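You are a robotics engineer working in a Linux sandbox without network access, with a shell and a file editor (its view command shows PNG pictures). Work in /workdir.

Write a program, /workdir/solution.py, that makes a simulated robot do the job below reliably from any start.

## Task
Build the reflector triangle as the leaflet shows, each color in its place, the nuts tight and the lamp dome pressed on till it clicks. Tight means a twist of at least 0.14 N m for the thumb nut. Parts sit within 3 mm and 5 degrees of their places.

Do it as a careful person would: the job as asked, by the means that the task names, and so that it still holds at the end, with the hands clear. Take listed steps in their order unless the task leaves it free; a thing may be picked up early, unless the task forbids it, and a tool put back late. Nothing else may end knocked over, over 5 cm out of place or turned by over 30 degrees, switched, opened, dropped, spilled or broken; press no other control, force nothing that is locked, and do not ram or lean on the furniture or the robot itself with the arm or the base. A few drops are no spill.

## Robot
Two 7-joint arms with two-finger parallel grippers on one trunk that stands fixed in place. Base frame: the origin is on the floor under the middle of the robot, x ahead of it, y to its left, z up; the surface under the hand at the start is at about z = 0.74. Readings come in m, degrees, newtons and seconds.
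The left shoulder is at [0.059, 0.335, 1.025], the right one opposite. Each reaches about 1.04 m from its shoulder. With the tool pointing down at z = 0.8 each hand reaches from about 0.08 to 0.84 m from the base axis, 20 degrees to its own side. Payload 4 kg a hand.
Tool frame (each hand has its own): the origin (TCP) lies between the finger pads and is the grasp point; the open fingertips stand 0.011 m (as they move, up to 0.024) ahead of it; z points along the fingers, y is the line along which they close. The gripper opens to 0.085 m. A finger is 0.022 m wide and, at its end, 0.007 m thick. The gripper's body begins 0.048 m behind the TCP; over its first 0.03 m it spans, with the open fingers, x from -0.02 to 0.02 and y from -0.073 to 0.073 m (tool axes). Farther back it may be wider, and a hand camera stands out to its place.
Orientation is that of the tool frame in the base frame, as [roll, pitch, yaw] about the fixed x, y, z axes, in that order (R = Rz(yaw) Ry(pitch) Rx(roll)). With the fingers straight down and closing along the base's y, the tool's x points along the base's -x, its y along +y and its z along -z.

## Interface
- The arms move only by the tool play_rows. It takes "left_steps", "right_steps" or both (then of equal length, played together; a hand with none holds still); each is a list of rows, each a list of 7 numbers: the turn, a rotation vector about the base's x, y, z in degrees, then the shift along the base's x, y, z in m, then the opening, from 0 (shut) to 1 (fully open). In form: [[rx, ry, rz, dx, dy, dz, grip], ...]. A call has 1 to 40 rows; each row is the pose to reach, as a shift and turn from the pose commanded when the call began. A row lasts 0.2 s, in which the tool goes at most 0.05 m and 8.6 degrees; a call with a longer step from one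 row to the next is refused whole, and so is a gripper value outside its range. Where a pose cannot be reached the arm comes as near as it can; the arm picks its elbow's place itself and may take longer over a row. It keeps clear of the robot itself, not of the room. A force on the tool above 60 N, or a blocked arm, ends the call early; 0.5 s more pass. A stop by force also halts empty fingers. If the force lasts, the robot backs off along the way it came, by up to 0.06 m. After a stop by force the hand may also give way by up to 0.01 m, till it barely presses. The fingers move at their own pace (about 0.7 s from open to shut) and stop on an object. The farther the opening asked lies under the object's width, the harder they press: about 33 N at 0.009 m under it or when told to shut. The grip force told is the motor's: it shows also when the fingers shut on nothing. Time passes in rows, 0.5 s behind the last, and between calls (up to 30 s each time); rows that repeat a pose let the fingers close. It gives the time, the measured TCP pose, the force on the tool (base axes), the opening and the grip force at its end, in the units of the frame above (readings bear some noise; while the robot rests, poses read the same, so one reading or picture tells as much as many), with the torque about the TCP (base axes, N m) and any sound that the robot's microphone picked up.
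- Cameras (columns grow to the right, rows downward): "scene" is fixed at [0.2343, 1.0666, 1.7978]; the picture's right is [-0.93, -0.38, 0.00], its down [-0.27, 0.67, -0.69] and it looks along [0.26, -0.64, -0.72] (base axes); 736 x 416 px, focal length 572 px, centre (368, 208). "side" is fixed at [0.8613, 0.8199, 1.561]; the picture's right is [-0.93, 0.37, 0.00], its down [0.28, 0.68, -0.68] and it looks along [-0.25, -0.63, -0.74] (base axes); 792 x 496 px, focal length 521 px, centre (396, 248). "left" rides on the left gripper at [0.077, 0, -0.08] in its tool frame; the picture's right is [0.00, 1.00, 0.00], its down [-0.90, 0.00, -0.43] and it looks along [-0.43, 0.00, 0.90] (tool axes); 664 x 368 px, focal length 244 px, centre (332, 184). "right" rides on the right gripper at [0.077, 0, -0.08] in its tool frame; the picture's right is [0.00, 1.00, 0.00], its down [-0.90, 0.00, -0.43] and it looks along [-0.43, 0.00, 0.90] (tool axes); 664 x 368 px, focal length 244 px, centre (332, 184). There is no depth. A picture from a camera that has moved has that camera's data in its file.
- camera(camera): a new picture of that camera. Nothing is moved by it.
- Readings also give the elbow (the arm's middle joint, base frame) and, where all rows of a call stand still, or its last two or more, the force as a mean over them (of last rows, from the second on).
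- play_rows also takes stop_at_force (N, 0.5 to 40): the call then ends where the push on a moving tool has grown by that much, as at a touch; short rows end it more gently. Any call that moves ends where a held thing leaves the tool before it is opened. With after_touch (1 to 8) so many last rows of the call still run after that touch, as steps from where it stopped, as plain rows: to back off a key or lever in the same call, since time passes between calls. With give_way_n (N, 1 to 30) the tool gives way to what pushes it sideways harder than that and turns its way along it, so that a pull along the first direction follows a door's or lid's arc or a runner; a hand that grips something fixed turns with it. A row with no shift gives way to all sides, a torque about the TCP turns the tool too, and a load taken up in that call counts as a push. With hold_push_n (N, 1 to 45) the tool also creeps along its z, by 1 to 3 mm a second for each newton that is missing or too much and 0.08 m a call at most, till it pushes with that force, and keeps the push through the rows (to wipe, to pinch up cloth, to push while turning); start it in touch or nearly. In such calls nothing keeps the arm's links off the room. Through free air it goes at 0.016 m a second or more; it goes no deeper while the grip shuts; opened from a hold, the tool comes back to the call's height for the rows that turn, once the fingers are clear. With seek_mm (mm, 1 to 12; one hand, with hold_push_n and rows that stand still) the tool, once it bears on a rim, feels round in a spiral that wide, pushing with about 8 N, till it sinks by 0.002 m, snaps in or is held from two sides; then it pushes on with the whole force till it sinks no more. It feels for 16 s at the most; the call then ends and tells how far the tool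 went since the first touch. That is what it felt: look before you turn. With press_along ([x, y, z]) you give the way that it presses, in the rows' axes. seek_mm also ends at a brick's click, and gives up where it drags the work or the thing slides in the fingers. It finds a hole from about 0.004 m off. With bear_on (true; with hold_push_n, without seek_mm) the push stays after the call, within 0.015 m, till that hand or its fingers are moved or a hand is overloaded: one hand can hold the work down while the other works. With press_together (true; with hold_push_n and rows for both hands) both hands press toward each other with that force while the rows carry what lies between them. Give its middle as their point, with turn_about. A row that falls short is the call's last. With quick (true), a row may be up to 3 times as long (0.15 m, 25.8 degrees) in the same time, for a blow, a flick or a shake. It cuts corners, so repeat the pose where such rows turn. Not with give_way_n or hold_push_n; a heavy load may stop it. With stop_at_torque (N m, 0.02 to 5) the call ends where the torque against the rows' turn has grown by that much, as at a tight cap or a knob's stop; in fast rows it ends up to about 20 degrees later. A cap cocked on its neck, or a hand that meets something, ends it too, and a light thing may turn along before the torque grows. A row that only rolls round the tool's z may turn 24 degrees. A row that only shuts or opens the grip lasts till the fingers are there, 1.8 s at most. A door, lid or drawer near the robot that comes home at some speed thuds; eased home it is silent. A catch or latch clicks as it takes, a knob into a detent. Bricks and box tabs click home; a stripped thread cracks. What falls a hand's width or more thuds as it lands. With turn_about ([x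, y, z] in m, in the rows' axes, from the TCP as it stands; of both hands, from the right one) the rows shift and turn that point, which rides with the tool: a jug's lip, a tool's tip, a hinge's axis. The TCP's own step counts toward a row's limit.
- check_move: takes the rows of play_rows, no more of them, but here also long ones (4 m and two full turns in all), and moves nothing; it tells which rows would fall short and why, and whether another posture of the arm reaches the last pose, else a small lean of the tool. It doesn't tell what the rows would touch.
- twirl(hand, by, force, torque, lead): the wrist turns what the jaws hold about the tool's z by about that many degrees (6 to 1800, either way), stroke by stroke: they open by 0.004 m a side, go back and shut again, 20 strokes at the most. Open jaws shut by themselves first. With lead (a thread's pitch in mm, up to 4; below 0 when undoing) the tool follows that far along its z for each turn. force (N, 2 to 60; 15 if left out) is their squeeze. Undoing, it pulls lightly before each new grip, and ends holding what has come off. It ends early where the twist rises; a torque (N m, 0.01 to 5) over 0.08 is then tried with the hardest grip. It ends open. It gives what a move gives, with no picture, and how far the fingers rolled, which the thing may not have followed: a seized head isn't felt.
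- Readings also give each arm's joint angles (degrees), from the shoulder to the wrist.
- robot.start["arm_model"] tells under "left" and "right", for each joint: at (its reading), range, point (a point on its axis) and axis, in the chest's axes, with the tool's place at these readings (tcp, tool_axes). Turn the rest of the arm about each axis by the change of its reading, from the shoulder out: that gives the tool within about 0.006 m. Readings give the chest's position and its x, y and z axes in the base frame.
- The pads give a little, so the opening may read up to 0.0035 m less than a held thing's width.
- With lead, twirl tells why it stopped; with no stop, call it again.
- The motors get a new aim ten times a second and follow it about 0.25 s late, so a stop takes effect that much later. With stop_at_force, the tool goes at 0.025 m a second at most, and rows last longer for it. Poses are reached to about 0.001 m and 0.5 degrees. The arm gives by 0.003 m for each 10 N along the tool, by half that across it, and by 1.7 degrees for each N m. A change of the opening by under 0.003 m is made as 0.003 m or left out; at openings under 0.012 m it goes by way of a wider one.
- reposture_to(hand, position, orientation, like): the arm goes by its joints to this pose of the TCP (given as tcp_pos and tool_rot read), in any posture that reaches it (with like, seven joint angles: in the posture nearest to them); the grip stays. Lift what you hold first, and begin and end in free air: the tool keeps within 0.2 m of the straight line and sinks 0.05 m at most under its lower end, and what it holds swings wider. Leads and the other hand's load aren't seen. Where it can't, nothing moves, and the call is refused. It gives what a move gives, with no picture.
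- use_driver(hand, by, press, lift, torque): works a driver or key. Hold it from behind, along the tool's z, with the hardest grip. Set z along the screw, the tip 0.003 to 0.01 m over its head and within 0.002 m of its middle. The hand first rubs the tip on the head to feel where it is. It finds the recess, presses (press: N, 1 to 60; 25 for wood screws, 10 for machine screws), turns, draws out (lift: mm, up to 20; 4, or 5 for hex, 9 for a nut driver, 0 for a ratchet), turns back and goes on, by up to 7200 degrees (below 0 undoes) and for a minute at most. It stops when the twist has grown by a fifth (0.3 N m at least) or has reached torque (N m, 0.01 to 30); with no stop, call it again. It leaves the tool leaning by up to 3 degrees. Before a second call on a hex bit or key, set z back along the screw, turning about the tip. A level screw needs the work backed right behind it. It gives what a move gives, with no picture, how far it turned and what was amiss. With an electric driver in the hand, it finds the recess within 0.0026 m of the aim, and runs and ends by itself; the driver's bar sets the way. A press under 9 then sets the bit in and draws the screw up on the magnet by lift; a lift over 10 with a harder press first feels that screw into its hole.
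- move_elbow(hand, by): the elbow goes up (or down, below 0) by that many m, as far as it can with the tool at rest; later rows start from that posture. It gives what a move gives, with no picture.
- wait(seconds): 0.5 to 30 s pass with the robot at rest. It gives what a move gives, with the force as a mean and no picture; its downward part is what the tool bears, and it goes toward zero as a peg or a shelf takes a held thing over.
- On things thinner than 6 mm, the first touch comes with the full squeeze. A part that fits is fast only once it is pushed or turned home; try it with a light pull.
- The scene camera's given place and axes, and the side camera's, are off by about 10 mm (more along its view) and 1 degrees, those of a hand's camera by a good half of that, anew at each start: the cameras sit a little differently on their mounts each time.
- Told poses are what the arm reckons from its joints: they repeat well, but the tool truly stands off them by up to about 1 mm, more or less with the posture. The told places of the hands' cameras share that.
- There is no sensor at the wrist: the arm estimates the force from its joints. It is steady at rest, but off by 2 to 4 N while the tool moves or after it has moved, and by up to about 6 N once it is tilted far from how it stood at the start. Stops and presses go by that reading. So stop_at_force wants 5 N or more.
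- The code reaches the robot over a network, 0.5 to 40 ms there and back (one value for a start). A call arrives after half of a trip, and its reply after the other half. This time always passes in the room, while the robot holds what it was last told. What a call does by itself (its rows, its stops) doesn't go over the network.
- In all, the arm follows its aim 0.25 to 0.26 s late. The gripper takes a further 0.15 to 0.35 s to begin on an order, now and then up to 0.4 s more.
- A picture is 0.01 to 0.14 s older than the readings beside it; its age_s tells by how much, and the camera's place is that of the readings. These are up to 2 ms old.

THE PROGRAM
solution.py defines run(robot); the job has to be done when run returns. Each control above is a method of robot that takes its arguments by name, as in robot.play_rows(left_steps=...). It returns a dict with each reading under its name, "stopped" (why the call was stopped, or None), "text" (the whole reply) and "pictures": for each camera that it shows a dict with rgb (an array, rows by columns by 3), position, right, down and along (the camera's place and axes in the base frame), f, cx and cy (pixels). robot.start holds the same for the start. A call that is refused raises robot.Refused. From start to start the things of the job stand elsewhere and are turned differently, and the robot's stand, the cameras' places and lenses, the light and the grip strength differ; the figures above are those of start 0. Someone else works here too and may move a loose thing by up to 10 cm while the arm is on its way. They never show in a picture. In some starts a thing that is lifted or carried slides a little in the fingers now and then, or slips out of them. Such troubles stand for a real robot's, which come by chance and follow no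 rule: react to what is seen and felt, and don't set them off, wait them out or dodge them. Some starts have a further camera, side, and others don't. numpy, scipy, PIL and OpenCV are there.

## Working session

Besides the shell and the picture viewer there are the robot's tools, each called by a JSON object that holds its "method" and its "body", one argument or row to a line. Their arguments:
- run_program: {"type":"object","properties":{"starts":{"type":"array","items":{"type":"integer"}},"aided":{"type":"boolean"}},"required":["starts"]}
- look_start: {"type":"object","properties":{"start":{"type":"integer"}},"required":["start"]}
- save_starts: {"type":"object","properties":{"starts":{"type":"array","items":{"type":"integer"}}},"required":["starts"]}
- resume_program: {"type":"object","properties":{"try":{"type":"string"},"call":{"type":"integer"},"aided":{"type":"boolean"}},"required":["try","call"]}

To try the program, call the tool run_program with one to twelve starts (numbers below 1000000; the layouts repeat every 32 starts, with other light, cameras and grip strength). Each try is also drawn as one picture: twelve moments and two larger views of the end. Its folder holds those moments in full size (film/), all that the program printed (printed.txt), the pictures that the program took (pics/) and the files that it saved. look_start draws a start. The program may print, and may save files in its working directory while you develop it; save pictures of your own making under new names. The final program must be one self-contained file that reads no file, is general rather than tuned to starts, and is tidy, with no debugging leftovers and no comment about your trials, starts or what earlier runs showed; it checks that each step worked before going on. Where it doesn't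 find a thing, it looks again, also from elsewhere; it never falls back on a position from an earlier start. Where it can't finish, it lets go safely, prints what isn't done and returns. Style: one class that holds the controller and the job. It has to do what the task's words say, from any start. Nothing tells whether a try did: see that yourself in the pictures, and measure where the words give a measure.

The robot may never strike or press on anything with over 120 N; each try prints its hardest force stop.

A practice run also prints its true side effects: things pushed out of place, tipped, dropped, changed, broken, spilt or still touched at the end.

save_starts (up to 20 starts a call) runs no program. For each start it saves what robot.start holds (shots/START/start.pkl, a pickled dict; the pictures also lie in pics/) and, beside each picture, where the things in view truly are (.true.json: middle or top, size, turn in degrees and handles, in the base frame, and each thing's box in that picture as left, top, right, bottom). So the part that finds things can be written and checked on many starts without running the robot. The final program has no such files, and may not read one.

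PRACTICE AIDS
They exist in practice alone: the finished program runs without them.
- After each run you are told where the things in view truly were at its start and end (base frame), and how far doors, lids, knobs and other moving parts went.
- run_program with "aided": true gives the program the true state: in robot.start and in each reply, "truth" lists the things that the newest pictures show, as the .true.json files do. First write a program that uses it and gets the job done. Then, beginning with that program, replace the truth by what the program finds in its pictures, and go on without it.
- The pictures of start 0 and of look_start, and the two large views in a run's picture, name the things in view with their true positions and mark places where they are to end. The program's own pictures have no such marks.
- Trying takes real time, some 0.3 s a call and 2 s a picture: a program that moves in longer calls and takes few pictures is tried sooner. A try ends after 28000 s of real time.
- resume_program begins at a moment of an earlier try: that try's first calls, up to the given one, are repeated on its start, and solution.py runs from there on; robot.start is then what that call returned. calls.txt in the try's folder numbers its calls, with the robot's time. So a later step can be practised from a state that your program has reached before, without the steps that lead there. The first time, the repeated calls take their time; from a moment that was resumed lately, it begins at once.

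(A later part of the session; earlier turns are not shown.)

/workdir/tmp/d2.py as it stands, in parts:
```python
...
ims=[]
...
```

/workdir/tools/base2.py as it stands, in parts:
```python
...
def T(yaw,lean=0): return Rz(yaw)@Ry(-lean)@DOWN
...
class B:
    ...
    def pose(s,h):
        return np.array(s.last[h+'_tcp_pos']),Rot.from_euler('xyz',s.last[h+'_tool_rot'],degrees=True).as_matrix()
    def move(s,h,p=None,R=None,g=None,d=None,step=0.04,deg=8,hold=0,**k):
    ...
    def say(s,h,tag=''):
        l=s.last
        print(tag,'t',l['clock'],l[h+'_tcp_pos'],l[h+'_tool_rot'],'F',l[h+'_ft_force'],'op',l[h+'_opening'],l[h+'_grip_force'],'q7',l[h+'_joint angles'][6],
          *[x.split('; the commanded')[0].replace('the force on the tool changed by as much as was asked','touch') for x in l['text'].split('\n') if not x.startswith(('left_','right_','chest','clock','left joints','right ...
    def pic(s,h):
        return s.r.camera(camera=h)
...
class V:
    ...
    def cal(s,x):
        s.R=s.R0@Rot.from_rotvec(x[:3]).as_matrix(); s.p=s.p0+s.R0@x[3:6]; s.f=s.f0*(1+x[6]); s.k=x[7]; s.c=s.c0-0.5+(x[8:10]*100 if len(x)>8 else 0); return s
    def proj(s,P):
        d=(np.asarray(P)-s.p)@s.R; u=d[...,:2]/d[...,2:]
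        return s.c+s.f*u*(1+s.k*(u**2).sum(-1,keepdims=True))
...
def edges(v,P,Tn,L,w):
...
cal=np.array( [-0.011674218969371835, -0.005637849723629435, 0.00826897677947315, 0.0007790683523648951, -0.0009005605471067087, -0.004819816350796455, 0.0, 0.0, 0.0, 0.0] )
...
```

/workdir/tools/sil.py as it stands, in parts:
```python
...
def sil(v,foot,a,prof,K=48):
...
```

```bash
cd /workdir
cat tools/base.py > solution.py; sed -n '1,100p' tools/vis.py | python3 -c "
import sys
s=sys.stdin.read()
s=s.replace(\"c=json.load(open(f+'.json')); s.img=cv2.imread(f+'.png')[...,::-1].astype(np.float32)\",\"c=f; s.img=np.float32(c['rgb'])\")
print(s)" >> solution.py
python3 -c "
import numpy as np;print('cal=np.array(',np.load('tmp/cal0L.npy').tolist(),')')" >> solution.py
cat >> solution.py <<'E'
Z=np.array([0,0,1.])
def u(a): a=np.radians(a);return np.stack([np.cos(a),np.sin(a),0*a],-1)
C=[];N=[]
for k in range(3):
    a=120.*k
    for t in np.linspace(-60,60,20): C.append(u(np.array(a)));N.append(u(a+t))
    for t in np.linspace(0,1,50): C.append(u(np.array(a))*(1-t)+u(np.array(a+120))*t);N.append(u(np.array(a+60)))
C,N=np.array(C),np.array(N)
HC=np.repeat([u(np.array(120.*k))*(1-t)+u(np.array(120.*k+120))*t for k in range(3) for t in(0,.25,.5,.75)],24,0);HN=np.tile(u(np.arange(24)*15.),(12,1))
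def face(x,v):
    cx,cy,zt,yaw=x;R=Rot.from_rotvec([0,0,yaw]).as_matrix()
    P=np.vstack([C*.1155+N*.025,HC*.1155+HN*.0164])@R.T+[cx,cy,zt];n=np.vstack([N,-HN])@R.T
    P[:,2]-=.003*(((v.p0-P)*n).sum(1)>0); return P,np.cross(Z,n)
def fitface(pic,x):
    v=V(pic).cal(cal)
    for L in (14,8,4,2,2):
        e,n,ok=edges(v,*face(x,v),L,[-1,.5,.5])
        x=least_squares(lambda x:((v.proj(face(x,v)[0])-e)*n).sum(1)[ok],x,loss='cauchy',f_scale=L/4).x
    return x
E
cp solution.py tools/base2.py
cat >> solution.py <<'E'
def run(robot):
    import sys,time
    sys.stdout=open('log.txt','w',buffering=1)
    b=B(robot);h='left';t0=time.time()
    def pick(p,z,R,w):
        q=np.array([*p,z])-R[:,2]*0.0228
        b.move(h,q+[0,0,0.05],R,g=(w+0.016)/0.085);b.move(h,q,R,step=0.01,hold=1)
        b.move(h,g=0);b.say(h,'grip');g=b.pose(h)[0];b.move(h,d=[0,0,0.045],step=0.015);return g
    def tr(*n): return [(t['centre'],t['yaw']) for t in [[t for t in b.last['truth'] if t['name'].startswith(i)][0] for i in n]]
    o=0.028/0.085
    def play(rows,**k): b.last=robot.play_rows(left_steps=rows,**k)
    def line(a):
        l=b.last;print(a,l['left_torque'][2],l['left_tcp_pos'],l['left_ft_force'],l['left_opening'],tr('back','thumb'),[x for x in l['text'].split('\n') if x.startswith(('heard','stopped'))])
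    b.move('right',d=[0,0,0.05],step=0.03);b.move('right',d=[-0.05,-0.2,0.05])
    a=2011
    play([[0,0,-20*i,0,0,0,0] for i in range(1,6)]);a+=100;line(a)
    for n in (8,4):
        play([[0,0,21*i,0,0,0,o] for i in range(0,7)]+[[0,0,126,0,0,0,0],[0,0,126,0,0,-0.004,0]]);line('regrip')
        for i in range(n):
            play([[0,0,-15,0,0,0,0]]);a+=15;line(a)
        play([[0,0,0,0,0,0.004,0]]);line('up')
    b.move(h,g=0.03/0.085);b.move(h,d=[0,0,0.05],step=0.03)
    x=fitface(b.pic(h)['pictures'][h],np.array([.6267,.2223,.763,0]));print(x)
    b.move(h,R=T(170));b.move(h,R=T(100))
    R=T(0,10);D=np.array([0.7666,0.0955,0.749])
    off=pick(D[:2],0.754,R,0.049)-D
    b.move(h,np.r_[x[:2],0.795]+off,R)
    x=fitface(b.pic(h)['pictures'][h],x);print(x)
    q=np.r_[x[:2],0.781]+off;b.move(h,q,R)
    for dx,dy in ((0,0),(-.8,0),(0,-.8),(0,.8),(-1.6,0),(.8,0),(-.8,-.8),(-.8,.8)):
        t=q+[dx/1000,dy/1000,0];e=t-b.pose(h)[0]
        play([[0,0,0,0,0,e[2],0],[0,0,0,*e,0]])
        play([[0,0,0,0,0,-0.002*i,0] for i in range(1,11)],stop_at_force=6);print(t);b.say(h,'down');print(fitface(b.pic(h)['pictures'][h],x),b.pose(h)[0]-off)
        if (b.pose(h)[0]-off)[2]<0.775:break
    else: return
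    for i in range(14):
        play([[0,0,0,0,0,-0.002,0]]);b.say(h,'press')
        if 'click' in b.last['text']:break
    b.pic(h)
    b.move(h,g=0.06/0.085);b.move(h,d=[0,0,0.05],step=0.03);b.pic(h);print(tr('back'),time.time()-t0)
E
```

```text
(no output)
```

{"method": "resume_program", "body": {
  "try": "012_start0",
  "call": 106,
  "aided": true
}}

```text
start 0: the program ran to its end; ended at 255 s after 52 calls; force stops 0; side effects: none; picture: runs/014_start0/film.png
truly, at the start (base frame, m): back plate middle [0.656, 0.22, 0.764], turned -90.0 degrees; white round reflector middle [0.622, -0.019, 0.758], turned -90.0 degrees; red round reflector middle [0.552, 0.048, 0.758], turned -90.0 degrees; yellow round reflector middle [0.708, -0.025, 0.758], turned -154.0 degrees; red round reflector middle [0.59, -0.184, 0.758], turned 158.0 degrees; white round reflector middle [0.378, -0.23, 0.749], turned 11.0 degrees; red round reflector middle [0.79, -0.178, 0.758], turned -141.0 degrees; yellow round reflector middle [0.552, -0.019, 0.758], turned -90.0 degrees; red round reflector middle [0.622, 0.048, 0.758], turned -90.0 degrees; white round reflector middle [0.692, 0.048, 0.758], turned -90.0 degrees; red round reflector middle [0.552, -0.086, 0.758], turned -90.0 degrees; yellow round reflector middle [0.622, -0.086, 0.758], turned -90.0 degrees; red round reflector middle [0.715, -0.175, 0.758], turned 5.0 degrees; flasher unit middle [0.762, 0.355, 0.758], turned -90.0 degrees; orange face plate middle [0.656, 0.49, 0.765], turned -90.0 degrees; thumb nut middle [0.775, -0.007, 0.757], turned 119.0 degrees
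truly, at the end (base frame, m): back plate middle [0.674, 0.171, 0.764], turned -120.0 degrees; white round reflector middle [0.622, -0.019, 0.758], turned -90.0 degrees; red round reflector middle [0.624, 0.258, 0.763], turned -120.0 degrees; yellow round reflector middle [0.708, -0.025, 0.758], turned -154.0 degrees; red round reflector middle [0.591, -0.184, 0.758], turned 158.0 degrees; white round reflector middle [0.378, -0.23, 0.749], turned 11.0 degrees; red round reflector middle [0.791, -0.178, 0.758], turned -141.0 degrees; yellow round reflector middle [0.552, -0.019, 0.758], turned -90.0 degrees; red round reflector middle [0.575, 0.171, 0.763], turned -117.0 degrees; white round reflector middle [0.692, 0.048, 0.758], turned -90.0 degrees; red round reflector middle [0.552, -0.086, 0.758], turned -90.0 degrees; yellow round reflector middle [0.622, -0.086, 0.758], turned -90.0 degrees; red round reflector middle [0.716, -0.175, 0.758], turned 5.0 degrees; flasher unit middle [0.649, 0.185, 0.763], turned -120.0 degrees; orange face plate middle [0.674, 0.171, 0.768], turned -119.0 degrees; thumb nut middle [0.608, 0.162, 0.771], turned 49.0 degrees
```

```bash
cd /workdir; cat runs/014*/log.txt | cut -c1-200
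```

```text
2111 -0.05 [0.604, 0.1796, 0.7972] [-1.6, 0.1, -0.2] 0.0216 [([0.657, 0.221, 0.764], -90.0), ([0.604, 0.18, 0.771], 152.0)] []
regrip 0.03 [0.6036, 0.1792, 0.7976] [-2.5, -0.8, 6.4] 0.022 [([0.657, 0.221, 0.764], -90.0), ([0.604, 0.18, 0.771], 152.0)] []
2126 0.03 [0.6035, 0.1793, 0.7976] [-2.3, -0.3, 6.5] 0.022 [([0.657, 0.221, 0.764], -90.0), ([0.604, 0.18, 0.771], 137.0)] []
2141 -0.04 [0.6035, 0.1793, 0.7975] [-2.8, -0.8, 6.4] 0.022 [([0.657, 0.221, 0.764], -90.0), ([0.604, 0.18, 0.771], 122.0)] []
2156 0.2 [0.6036, 0.1794, 0.7975] [-2.7, 0.1, 6.6] 0.022 [([0.657, 0.221, 0.764], -90.0), ([0.604, 0.18, 0.771], 107.0)] []
2171 0.11 [0.6041, 0.1794, 0.7973] [-2.2, 0.1, 7.1] 0.0216 [([0.657, 0.221, 0.764], -90.0), ([0.604, 0.18, 0.771], 98.0)] []
2186 0.14 [0.6042, 0.1794, 0.797] [-0.5, 0.3, 7.3] 0.0212 [([0.657, 0.221, 0.764], -90.0), ([0.604, 0.18, 0.771], 89.0)] []
2201 0.28 [0.6044, 0.1791, 0.7967] [-0.1, -1.0, 5.0] 0.0216 [([0.657, 0.221, 0.764], -90.0), ([0.604, 0.179, 0.771], 80.0)] []
2216 0.3 [0.6042, 0.1792, 0.7963] [-1.5, -0.6, 4.5] 0.022 [([0.664, 0.21, 0.764], -101.0), ([0.604, 0.179, 0.771], 69.0)] []
2231 0.32 [0.6039, 0.1789, 0.7962] [-1.3, -0.6, 4.3] 0.022 [([0.669, 0.197, 0.764], -113.0), ([0.604, 0.179, 0.771], 57.0)] []
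up 0.02 [0.6038, 0.18, 0.7966] [0.1, -0.5, 0.8] 0.022 [([0.669, 0.197, 0.764], -113.0), ([0.604, 0.18, 0.771], 56.0)] []
regrip 0.22 [0.6036, 0.1796, 0.7985] [-4.8, -0.9, 7.1] 0.0216 [([0.669, 0.197, 0.764], -114.0), ([0.604, 0.18, 0.771], 56.0)] []
2246 0.2 [0.604, 0.1799, 0.7977] [-3.1, -2.1, 7.6] 0.0216 [([0.669, 0.197, 0.764], -114.0), ([0.604, 0.18, 0.771], 56.0)] []
2261 0.27 [0.6051, 0.1801, 0.7973] [-1.6, -1.2, 5.9] 0.0216 [([0.67, 0.194, 0.764], -115.0), ([0.604, 0.18, 0.771], 54.0)] []
2276 0.25 [0.6046, 0.1797, 0.7969] [-0.4, 0.3, 4.2] 0.022 [([0.67, 0.189, 0.764], -120.0), ([0.604, 0.18, 0.771], 49.0)] []
2291 0.37 [0.6048, 0.1794, 0.7965] [-0.1, -1.8, 4.8] 0.0212 [([0.67, 0.189, 0.764], -120.0), ([0.604, 0.18, 0.771], 49.0)] []
up 0.13 [0.6031, 0.1802, 0.7968] [0.4, -0.3, -0.8] 0.0212 [([0.668, 0.19, 0.764], -120.0), ([0.602, 0.18, 0.771], 49.0)] []
[ 0.62122694  0.2176219   0.76155277 -0.02211309]
grip t 234.6 [0.7653, 0.0969, 0.7865] [179.5, 11.0, -179.7] F [-0.6, 2.0, 9.2] op 0.0416 32.8 q7 150.7
[ 0.61860244  0.21608841  0.76473378 -0.11911424]
[0.61730244 0.21748841 0.8185    ]
down t 241.7 [0.6176, 0.2173, 0.7993] [179.9, 10.0, 179.7] F [0.4, -2.2, 0.2] op 0.0 24.4 q7 146.7
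[ 0.62159557  0.21709972  0.76870326 -0.19040779] [0.6189 0.2159 0.7618]
press t 242.6 [0.6179, 0.2172, 0.7982] [-180.0, 10.1, 179.7] F [0.9, -2.1, 2.8] op 0.0 24.5 q7 146.6
press t 243.3 [0.6179, 0.2172, 0.7978] [-180.0, 10.2, 179.7] F [-0.9, -1.3, 6.2] op 0.0 23.5 q7 146.5
press t 244.0 [0.6179, 0.2171, 0.7977] [179.9, 10.2, 179.7] F [-1.9, -1.2, 8.3] op 0.0 23.8 q7 146.4
press t 244.7 [0.6179, 0.2171, 0.7978] [-180.0, 10.4, 179.7] F [-3.4, -0.8, 11.5] op 0.0 24.3 q7 146.3
press t 245.4 [0.6179, 0.2171, 0.7976] [179.9, 10.5, 179.7] F [-4.8, -0.3, 14.7] op 0.0 24.2 q7 146.2
press t 246.1 [0.6179, 0.217, 0.7975] [179.9, 10.6, 179.7] F [-5.9, 0.0, 17.9] op 0.0 24.5 q7 146.1
press t 246.8 [0.618, 0.217, 0.7975] [179.9, 10.7, 179.7] F [-7.2, 0.2, 20.9] op 0.0 24.8 q7 145.9
press t 247.5 [0.618, 0.217, 0.7974] [180.0, 10.9, 179.7] F [-7.8, -0.5, 23.8] op 0.0 24.0 q7 145.9
press t 248.2 [0.6181, 0.217, 0.7973] [180.0, 11.0, 179.7] F [-9.1, -0.2, 27.2] op 0.0 24.0 q7 145.8
press t 248.9 [0.6184, 0.2172, 0.7972] [-180.0, 11.1, 179.7] F [-10.6, 0.2, 30.4] op 0.0 24.2 q7 145.6
press t 249.7 [0.6185, 0.2171, 0.7972] [180.0, 11.3, 179.7] F [-12.2, 0.6, 33.6] op 0.0 24.5 q7 145.5
press t 250.4 [0.6186, 0.2171, 0.7971] [180.0, 11.5, 179.7] F [-12.7, 1.3, 37.1] op 0.0 24.1 q7 145.3
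press t 251.1 [0.6187, 0.217, 0.797] [180.0, 11.6, 179.7] F [-13.0, 1.2, 38.2] op 0.0 23.9 q7 145.2
press t 251.8 [0.6188, 0.217, 0.797] [180.0, 11.7, 179.7] F [-14.3, 1.7, 41.4] op 0.0 24.3 q7 145.1
[([0.674, 0.171, 0.764], -120.0)] 226.10807490348816
```

```bash
cd /workdir
python3 - <<'E'
s=open('/workdir/solution.py').read()
s=s.replace("    b.move('right',d=[0,0,0.05],step=0.03);b.move('right',d=[-0.05,-0.2,0.05])\n","")
s=s.replace("+[[0,0,126,0,0,0,0],[0,0,126,0,0,-0.004,0]]","+[[0,0,126,0,0,0,0]]").replace("        play([[0,0,0,0,0,0.004,0]]);line('up')\n","")
s=s.replace("for n in (8,4):","for n in (8,4,4):")
s=s.replace("    x=fitface(b.pic(h)['pictures'][h],np.array","    b.move('right',d=[0,0,0.05],step=0.03);b.move('right',d=[-0.05,-0.2,0.05])\n    x=fitface(b.pic(h)['pictures'][h],np.array")
s=s.replace("play([[0,0,21*i,0,0,0,o] for i in range(0,7)]+[[0,0,126,0,0,0,0]])","play([[0,0,2.5*n*i,0,0,0,o] for i in range(0,7)]+[[0,0,15*n,0,0,0,0]])")
open('/workdir/solution.py','w').write(s)
E
```

```text
(no output)
```

{"method": "resume_program", "body": {
  "try": "012_start0",
  "call": 106,
  "aided": true
}}

```text
start 0: the program ran to its end; ended at 264 s after 61 calls; force stops 0; side effects: none; picture: runs/015_start0/film.png
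truly, at the start (base frame, m): back plate middle [0.656, 0.22, 0.764], turned -90.0 degrees; white round reflector middle [0.622, -0.019, 0.758], turned -90.0 degrees; red round reflector middle [0.552, 0.048, 0.758], turned -90.0 degrees; yellow round reflector middle [0.708, -0.025, 0.758], turned -154.0 degrees; red round reflector middle [0.59, -0.184, 0.758], turned 158.0 degrees; white round reflector middle [0.378, -0.23, 0.749], turned 11.0 degrees; red round reflector middle [0.79, -0.178, 0.758], turned -141.0 degrees; yellow round reflector middle [0.552, -0.019, 0.758], turned -90.0 degrees; red round reflector middle [0.622, 0.048, 0.758], turned -90.0 degrees; white round reflector middle [0.692, 0.048, 0.758], turned -90.0 degrees; red round reflector middle [0.552, -0.086, 0.758], turned -90.0 degrees; yellow round reflector middle [0.622, -0.086, 0.758], turned -90.0 degrees; red round reflector middle [0.715, -0.175, 0.758], turned 5.0 degrees; flasher unit middle [0.762, 0.355, 0.758], turned -90.0 degrees; orange face plate middle [0.656, 0.49, 0.765], turned -90.0 degrees; thumb nut middle [0.775, -0.007, 0.757], turned 119.0 degrees
truly, at the end (base frame, m): back plate middle [0.665, 0.213, 0.764], turned -95.0 degrees; white round reflector middle [0.622, -0.019, 0.758], turned -90.0 degrees; red round reflector middle [0.583, 0.271, 0.763], turned -95.0 degrees; yellow round reflector middle [0.708, -0.024, 0.758], turned -154.0 degrees; red round reflector middle [0.591, -0.184, 0.758], turned 158.0 degrees; white round reflector middle [0.378, -0.23, 0.749], turned 11.0 degrees; red round reflector middle [0.791, -0.177, 0.758], turned -141.0 degrees; yellow round reflector middle [0.552, -0.019, 0.758], turned -90.0 degrees; red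 round reflector middle [0.574, 0.17, 0.763], turned -92.0 degrees; white round reflector middle [0.692, 0.048, 0.758], turned -90.0 degrees; red round reflector middle [0.552, -0.086, 0.758], turned -90.0 degrees; yellow round reflector middle [0.622, -0.086, 0.758], turned -90.0 degrees; red round reflector middle [0.716, -0.174, 0.758], turned 5.0 degrees; flasher unit middle [0.637, 0.215, 0.763], turned -95.0 degrees; orange face plate middle [0.665, 0.214, 0.768], turned -94.0 degrees; thumb nut middle [0.609, 0.176, 0.771], turned 72.0 degrees
```

```bash
cd /workdir; cat runs/015*/log.txt | cut -c1-200
```

```text
2111 0.02 [0.603, 0.1802, 0.7972] [-3.7, 0.0, 0.0] 0.0216 [([0.656, 0.222, 0.764], -90.0), ([0.603, 0.18, 0.771], 151.0)] []
regrip 0.03 [0.603, 0.1796, 0.7978] [-2.4, 0.0, 0.8] 0.0216 [([0.656, 0.222, 0.764], -90.0), ([0.603, 0.18, 0.771], 151.0)] []
2126 0.07 [0.6029, 0.1796, 0.7978] [0.9, -1.0, 0.6] 0.0216 [([0.656, 0.222, 0.764], -90.0), ([0.603, 0.18, 0.771], 136.0)] []
2141 -0.01 [0.6029, 0.1798, 0.7977] [-1.6, -1.2, 1.0] 0.0216 [([0.656, 0.222, 0.764], -90.0), ([0.603, 0.18, 0.771], 122.0)] []
2156 0.06 [0.6029, 0.1799, 0.7977] [-1.5, -1.7, 0.4] 0.0216 [([0.656, 0.222, 0.764], -90.0), ([0.603, 0.18, 0.77], 107.0)] []
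2171 0.16 [0.6028, 0.18, 0.7977] [-0.6, -0.8, -0.5] 0.0212 [([0.656, 0.222, 0.764], -90.0), ([0.603, 0.18, 0.77], 95.0)] []
2186 0.21 [0.6045, 0.1793, 0.7976] [0.9, -1.2, 0.1] 0.0216 [([0.659, 0.219, 0.764], -92.0), ([0.605, 0.179, 0.77], 85.0)] []
2201 0.26 [0.6033, 0.1802, 0.7977] [-0.8, -1.8, 0.4] 0.022 [([0.659, 0.219, 0.764], -92.0), ([0.605, 0.179, 0.77], 79.0)] []
2216 0.17 [0.6038, 0.1805, 0.7978] [0.3, -0.6, -1.0] 0.0216 [([0.659, 0.219, 0.764], -92.0), ([0.605, 0.179, 0.77], 79.0)] []
2231 0.3 [0.6055, 0.1803, 0.798] [2.6, 0.6, -0.4] 0.0216 [([0.662, 0.216, 0.764], -93.0), ([0.607, 0.178, 0.77], 76.0)] []
regrip 0.08 [0.6036, 0.1778, 0.7982] [-0.4, -2.6, 1.6] 0.022 [([0.662, 0.216, 0.764], -93.0), ([0.607, 0.177, 0.77], 76.0)] []
2246 0.13 [0.6031, 0.1788, 0.7982] [-2.6, -2.2, 2.7] 0.0216 [([0.662, 0.216, 0.764], -93.0), ([0.607, 0.177, 0.77], 76.0)] []
2261 0.38 [0.6034, 0.18, 0.7982] [-2.1, -2.4, 2.3] 0.0216 [([0.662, 0.216, 0.764], -94.0), ([0.607, 0.177, 0.77], 75.0)] []
2276 0.23 [0.604, 0.1811, 0.7982] [0.2, 0.4, 2.3] 0.0216 [([0.662, 0.216, 0.764], -94.0), ([0.607, 0.177, 0.77], 75.0)] []
2291 0.29 [0.606, 0.1813, 0.7983] [3.8, -1.5, 0.5] 0.0216 [([0.664, 0.213, 0.764], -95.0), ([0.608, 0.176, 0.77], 73.0)] []
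regrip 0.05 [0.6025, 0.1775, 0.7983] [-3.0, -1.8, 0.8] 0.0216 [([0.664, 0.213, 0.764], -95.0), ([0.608, 0.176, 0.77], 73.0)] []
2306 0.16 [0.6035, 0.1784, 0.7986] [-0.2, -2.3, -0.2] 0.022 [([0.664, 0.214, 0.764], -95.0), ([0.608, 0.177, 0.77], 73.0)] []
2321 0.4 [0.6037, 0.1798, 0.7985] [-0.4, -0.8, 1.6] 0.0216 [([0.664, 0.214, 0.764], -95.0), ([0.608, 0.177, 0.77], 72.0)] []
2336 0.25 [0.6042, 0.1815, 0.7983] [1.5, -0.2, 3.4] 0.022 [([0.664, 0.214, 0.764], -95.0), ([0.608, 0.177, 0.77], 72.0)] []
2351 0.55 [0.6053, 0.1828, 0.7983] [2.2, 0.8, 3.5] 0.0216 [([0.664, 0.214, 0.764], -95.0), ([0.608, 0.177, 0.77], 72.0)] []
[ 0.63504504  0.21621884  0.76359039 -0.07459865]
grip t 239.5 [0.7631, 0.0957, 0.7771] [-179.7, 10.3, -179.8] F [-0.3, -0.1, 1.2] op 0.0488 32.9 q7 136.8
[ 0.63505846  0.21684416  0.76377454 -0.07433518]
[0.63155846 0.21704416 0.8091    ]
down t 245.6 [0.632, 0.2172, 0.8047] [-179.9, 10.0, -179.8] F [-0.4, -0.5, 1.2] op 0.0488 32.2 q7 116.7 stopped in row 5 (left hand): touch
[ 0.63498657  0.21629727  0.76320097 -0.07400852] [0.6355 0.217  0.7766]
[0.63075846 0.21704416 0.8091    ]
down t 248.0 [0.6308, 0.2172, 0.805] [-179.9, 10.0, -179.8] F [-0.1, -1.2, 1.5] op 0.0488 32.4 q7 116.5 stopped in row 5 (left hand): touch
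[ 0.63518928  0.21651315  0.76329411 -0.07413293] [0.6343 0.217  0.7769]
[0.63155846 0.21624416 0.8091    ]
down t 251.0 [0.6314, 0.2162, 0.7981] [-179.9, 9.9, -179.8] F [0.5, -1.1, 1.8] op 0.0488 32.4 q7 116.3 stopped in row 8 (left hand): touch
[ 0.63529072  0.21626071  0.76338631 -0.07406918] [0.6349 0.216  0.77  ]
press t 251.8 [0.6317, 0.2162, 0.798] [-179.8, 10.0, -179.8] F [0.0, -0.4, 5.0] op 0.0488 32.7 q7 116.3
press t 252.5 [0.6318, 0.216, 0.798] [-179.8, 10.1, -179.8] F [-1.3, -0.1, 8.3] op 0.0488 33.0 q7 116.3
press t 253.2 [0.6318, 0.2159, 0.7979] [-179.8, 10.2, -179.8] F [-2.5, 0.6, 11.4] op 0.0488 32.7 q7 116.2
press t 253.9 [0.6318, 0.2158, 0.7979] [-179.8, 10.3, -179.8] F [-2.8, -0.1, 14.2] op 0.0488 33.3 q7 116.2
press t 254.6 [0.6323, 0.2157, 0.7978] [-179.8, 10.3, -179.8] F [-4.7, 1.4, 17.8] op 0.0488 32.5 q7 116.1
press t 255.3 [0.6323, 0.2157, 0.7977] [-179.8, 10.4, -179.8] F [-4.8, 0.8, 20.7] op 0.0488 32.5 q7 116.1
press t 256.0 [0.6323, 0.2156, 0.7976] [-179.8, 10.6, -179.8] F [-4.7, 1.4, 23.6] op 0.0488 32.6 q7 115.8
press t 256.7 [0.6317, 0.2157, 0.7966] [-179.8, 10.5, -179.8] F [-9.3, 3.4, 26.4] op 0.0488 32.8 q7 115.9 heard: snap
press t 257.4 [0.6318, 0.2157, 0.7965] [-179.8, 10.5, -179.8] F [-10.1, 3.5, 29.4] op 0.0488 32.9 q7 115.9
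press t 258.1 [0.6319, 0.2157, 0.7965] [-179.8, 10.6, -179.9] F [-9.7, 2.4, 32.3] op 0.0488 33.6 q7 115.8
press t 258.9 [0.632, 0.2156, 0.7965] [-179.8, 10.7, -179.9] F [-11.0, 2.8, 35.5] op 0.0488 33.0 q7 115.8
press t 259.6 [0.6321, 0.2156, 0.7965] [-179.8, 10.8, -179.9] F [-12.2, 3.2, 38.5] op 0.0488 32.6 q7 115.7
press t 260.3 [0.6322, 0.2155, 0.7964] [-179.9, 10.9, -179.9] F [-13.5, 3.5, 41.7] op 0.0488 33.1 q7 115.6
press t 261.0 [0.632, 0.2154, 0.7963] [-179.9, 11.1, -179.8] F [-11.7, 3.8, 42.7] op 0.0488 32.2 q7 115.4
[([0.665, 0.213, 0.764], -95.0)] 326.1340322494507
```

```bash
cd /workdir
python3 - <<'E'
import pickle,numpy as np
for s in (0,5,17,23):
    d=pickle.load(open(f'/workdir/shots/{s}/start.pkl','rb'))
    if s==0:
        print([k for k in d]);m=d['arm_model']['left'];print(type(m));print(m)
    print(d['chest position'],d['chest axes'],d['left_tcp_pos'],d['right_tcp_pos'],d['left_joint angles'],d['right_joint angles'],[(k,v['f'],v['rgb'].shape) for k,v in d['pictures'].items()])
fs=[];P=[]
for s in range(32):
    d=pickle.load(open(f'/workdir/shots/{s}/start.pkl','rb'))
    from scipy.spatial.transform import Rotation as Rot
    R=Rot.from_euler('xyz',d['left_tool_rot'],degrees=True).as_matrix();c=d['pictures']['left']
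    fs.append([c['f'],*c['rgb'].shape[:2],*(R.T@(np.array(c['position'])-d['left_tcp_pos'])),*(R.T@c['along']),*d['chest position'],*d['left_tcp_pos'],*d['right_tcp_pos']])
np.set_printoptions(precision=3,suppress=True,linewidth=200);print(np.min(fs,0));print(np.max(fs,0))
E
grep -h "joints allow" -r runs/0*/printed.txt runs/0*/log.txt | head -2; ls runs/004_start0/pics | grep png | tail -7
```

```text
['stopped', 'text', 'clock', 'left_tcp_pos', 'left_tool_rot', 'left_ft_force', 'left_torque', 'left_opening', 'left_grip_force', 'left_joint angles', 'left_elbow', 'right_tcp_pos', 'right_tool_rot', 'right_ft_force', 'right_torque', 'right_opening', 'right_grip_force', 'right_joint angles', 'right_elbow', 'chest position', 'chest axes', 'pictures', 'arm_model']
<class 'dict'>
{'at': [-12.63, 18.72, -50.79, 83.74, 14.45, 84.26, 141.87], 'range': [[-175.0, 175.0], [-126.0, 126.0], [-175.0, 175.0], [2.0, 145.0], [-175.0, 175.0], [-117.0, 117.0], [-175.0, 175.0]], 'point': [[0.06, 0.33, -0.1284], [0.0588, 0.3352, 0.0], [0.1233, 0.3562, 0.1993], [0.1855, 0.366, 0.4001], [0.3451, 0.2331, 0.3812], [0.4279, 0.168, 0.3708], [0.428, 0.1676, 0.2033]], 'axis': [[0.0, 0.0, -1.0], [-0.2186, 0.9758, 0.0], [0.3131, 0.0701, 0.9471], [0.5779, 0.7773, -0.2486], [0.7833, -0.6138, -0.0983], [0.6168, 0.7872, -0.0004], [0.0011, -0.0014, -1.0]], 'slides': [False, False, False, False, False, False, False], 'tcp': [0.4282, 0.1674, 0.0613], 'tool_axes': [[-1.0, -0.0008, -0.0011], [-0.0008, 1.0, -0.0014], [0.0011, -0.0014, -1.0]]}
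[-0.0002, -0.0, 1.0248] [[1.0, 0.0004, 0.0], [-0.0004, 1.0, 0.0], [0.0, 0.0, 1.0]] [0.4281, 0.1677, 1.086] [0.5088, -0.1909, 1.0325] [-12.6, 18.7, -50.8, 83.7, 14.4, 84.3, 141.9] [-10.8, 29.6, -46.4, 79.0, 21.3, 80.2, 144.7] [('scene', 571.5, (416, 736, 3)), ('right', 244.4, (368, 664, 3)), ('left', 244.4, (368, 664, 3)), ('side', 520.8, (496, 792, 3))]
[0.0, -0.0, 1.0248] [[1.0, 0.0004, 0.0], [-0.0004, 1.0, 0.0], [0.0, 0.0, 1.0]] [0.4309, 0.1594, 1.0704] [0.5038, -0.2035, 0.9933] [-4.1, 17.5, -39.3, 85.3, 11.2, 81.1, 144.3] [-14.8, 31.4, -49.6, 85.7, 24.4, 74.1, 142.7] [('scene', 500.7, (416, 736, 3)), ('right', 244.4, (368, 664, 3)), ('left', 244.4, (368, 664, 3)), ('side', 681.4, (496, 792, 3))]
[0.0001, -0.0001, 1.025] [[1.0, 0.0, 0.0], [0.0, 1.0, 0.0], [0.0, 0.0, 1.0]] [0.5266, 0.1337, 1.016] [0.5006, -0.3778, 0.9903] [6.3, 31.2, -28.5, 73.7, 14.6, 78.6, 145.8] [27.9, 26.3, 51.1, 92.1, -21.3, 71.9, -152.9] [('scene', 443.4, (416, 736, 3)), ('right', 244.4, (368, 664, 3)), ('left', 244.4, (368, 664, 3)), ('side', 527.7, (496, 792, 3))]
[-0.0, 0.0001, 1.0247] [[1.0, 0.0004, 0.0], [-0.0004, 1.0, 0.0], [0.0, 0.0, 1.0]] [0.5024, 0.2066, 1.0469] [0.4999, -0.213, 1.0569] [-4.4, 24.0, -30.5, 79.4, 12.1, 79.8, 153.8] [-16.8, 28.1, -51.7, 78.5, 21.8, 83.6, 146.1] [('scene', 456.9, (416, 736, 3)), ('right', 244.4, (368, 664, 3)), ('left', 244.4, (368, 664, 3)), ('side', 598.4, (496, 792, 3))]
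[244.4   368.    664.      0.076  -0.001  -0.081  -0.433  -0.002   0.901  -0.     -0.      1.025   0.414   0.039   0.987   0.408  -0.411   0.986]
[244.4   368.    664.      0.078   0.001  -0.08   -0.429   0.002   0.903   0.      0.      1.025   0.542   0.299   1.092   0.557  -0.119   1.089]
left joints allow a turn about the tool's z of: [30.0, -360.0]
dict_keys(['stopped', 'text', 'clock', 'left_tcp_pos', 'left_tool_rot', 'left_ft_force', 'left_torque', 'left_opening', 'left_grip_force', 'left_joint angles', 'left_elbow', 'right_tcp_pos', 'right_tool_rot', 'right_ft_force', 'right_torque', 'right_opening', 'right_grip_force', 'right_joint angles', 'right_elbow', "left joints allow a turn about the tool's z of", 'chest position', 'chest axes', 'truth', 'pictures']) dict_keys([])
056_left.png
058_left.png
062_left.png
064_left.png
066_left.png
068_left.png
071_left.png
```

```bash
mkdir -p /workdir/src; cd /workdir; cat > src/a.py <<'E'
"""Builds the reflector triangle.

The order is the leaflet's: white, red and yellow reflectors, flasher, face plate, thumb nuts, lamp dome.
Everything is located with the hand cameras, which are first calibrated on the back plate.
Lengths are in metres and angles in degrees; the pose of a round part is its foot and its axis.
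"""
from types import SimpleNamespace

import cv2
import numpy as np
from scipy import ndimage
from scipy.optimize import least_squares
from scipy.spatial.transform import Rotation

UP = np.array([0.0, 0.0, 1.0])
MM = 0.001


# ---------------------------------------------------------------- geometry

def norm(v):
    return np.linalg.norm(v, axis=-1)


def unit(v):
    return v / (norm(v)[..., None] + 1e-12)


def dot(a, b):
    return (a * b).sum(-1)


def heading(degrees):
    a = np.radians(degrees)
    return np.stack([np.cos(a), np.sin(a), 0 * a], -1)


def bearing(v):
    return np.degrees(np.arctan2(v[1], v[0]))


def angle(a, b):
    return np.degrees(np.arccos(np.clip(dot(a, b), -1, 1)))


def turn(vector):
    return Rotation.from_rotvec(vector, degrees=True).as_matrix()


def turn_vector(matrix):
    return Rotation.from_matrix(matrix).as_rotvec(degrees=True)


def swing(a, b):
    """The least turn that takes direction a to direction b."""
    return turn(unit(np.cross(a, b)) * angle(a, b))


def tool_axes(yaw, lean=0.0):
    """Fingers down. At yaw 0 the camera is on the robot's side; a positive lean lowers the camera."""
    return turn(UP * yaw) @ turn([0, -lean, 0]) @ np.diag([-1.0, 1.0, -1.0])


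def at_height(point, z):
    return np.array([point[0], point[1], z])


def grid(*axes):
    return np.stack(np.meshgrid(*axes, indexing="ij"), -1)


# ---------------------------------------------------------------- the gripper

FULL_OPENING = 0.085
WRIST = 0.31
CAMERA = np.array([0.077, 0.0, -0.08])


def fingertip(opening):
    """How far the fingertips stand ahead of the TCP."""
    return np.sqrt(0.057 ** 2 - (opening / 2 - 0.006) ** 2) - 0.033


def gripper_boxes(opening):
    """The fingers, knuckles and palm as boxes (two opposite corners each) in the tool frame."""
    finger = MM * np.array([[[-11, 0, -38], [11, 7, 0]],
                            [[-7.5, 7, -40], [7.5, 14.5, -6]],
                            [[-19, -1, -60], [19, 20, -38]],
                            [[-19, -6, -80], [19, 34, -46]]]) + [0, opening / 2, fingertip(opening)]
    palm = MM * np.array([[[-40, -45, -110], [40, 45, -60]]])
    return np.concatenate([finger, finger * [1, -1, 1], palm])
E
cat > tmp/g.py <<'E'
import sys;sys.path.append('tools')
from sil import V,cv2,np
exec(open('src/a.py').read())
cal=np.load('tmp/cal0L.npy');ims=[]
for n,o in zip((62,64,66,71),(.085,.051,.034,0)):
    v=V(f'runs/004_start0/pics/{n:03d}_left').cal(cal)
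    Rt=v.R0@np.array([[0,1,0],[-.9026,0,-.4305],[-.4305,0,.9026]]);tcp=v.p0-Rt@[.077,0,-.08]
    im=(255*(v.img/255)**.5).astype(np.uint8)[...,::-1].copy()
    for b in gripper_boxes(o):
        P=grid(*b.T).reshape(-1,3)@Rt.T+tcp
        cv2.polylines(im,[cv2.convexHull(v.proj(P).astype(np.int32))],True,(0,255,0),1)
    ims.append(im[170:])
cv2.imwrite('tmp/m.png',np.vstack([np.hstack(ims[:2]),np.hstack(ims[2:])]))
E
python3 tmp/g.py
```

```text
(no output)
```

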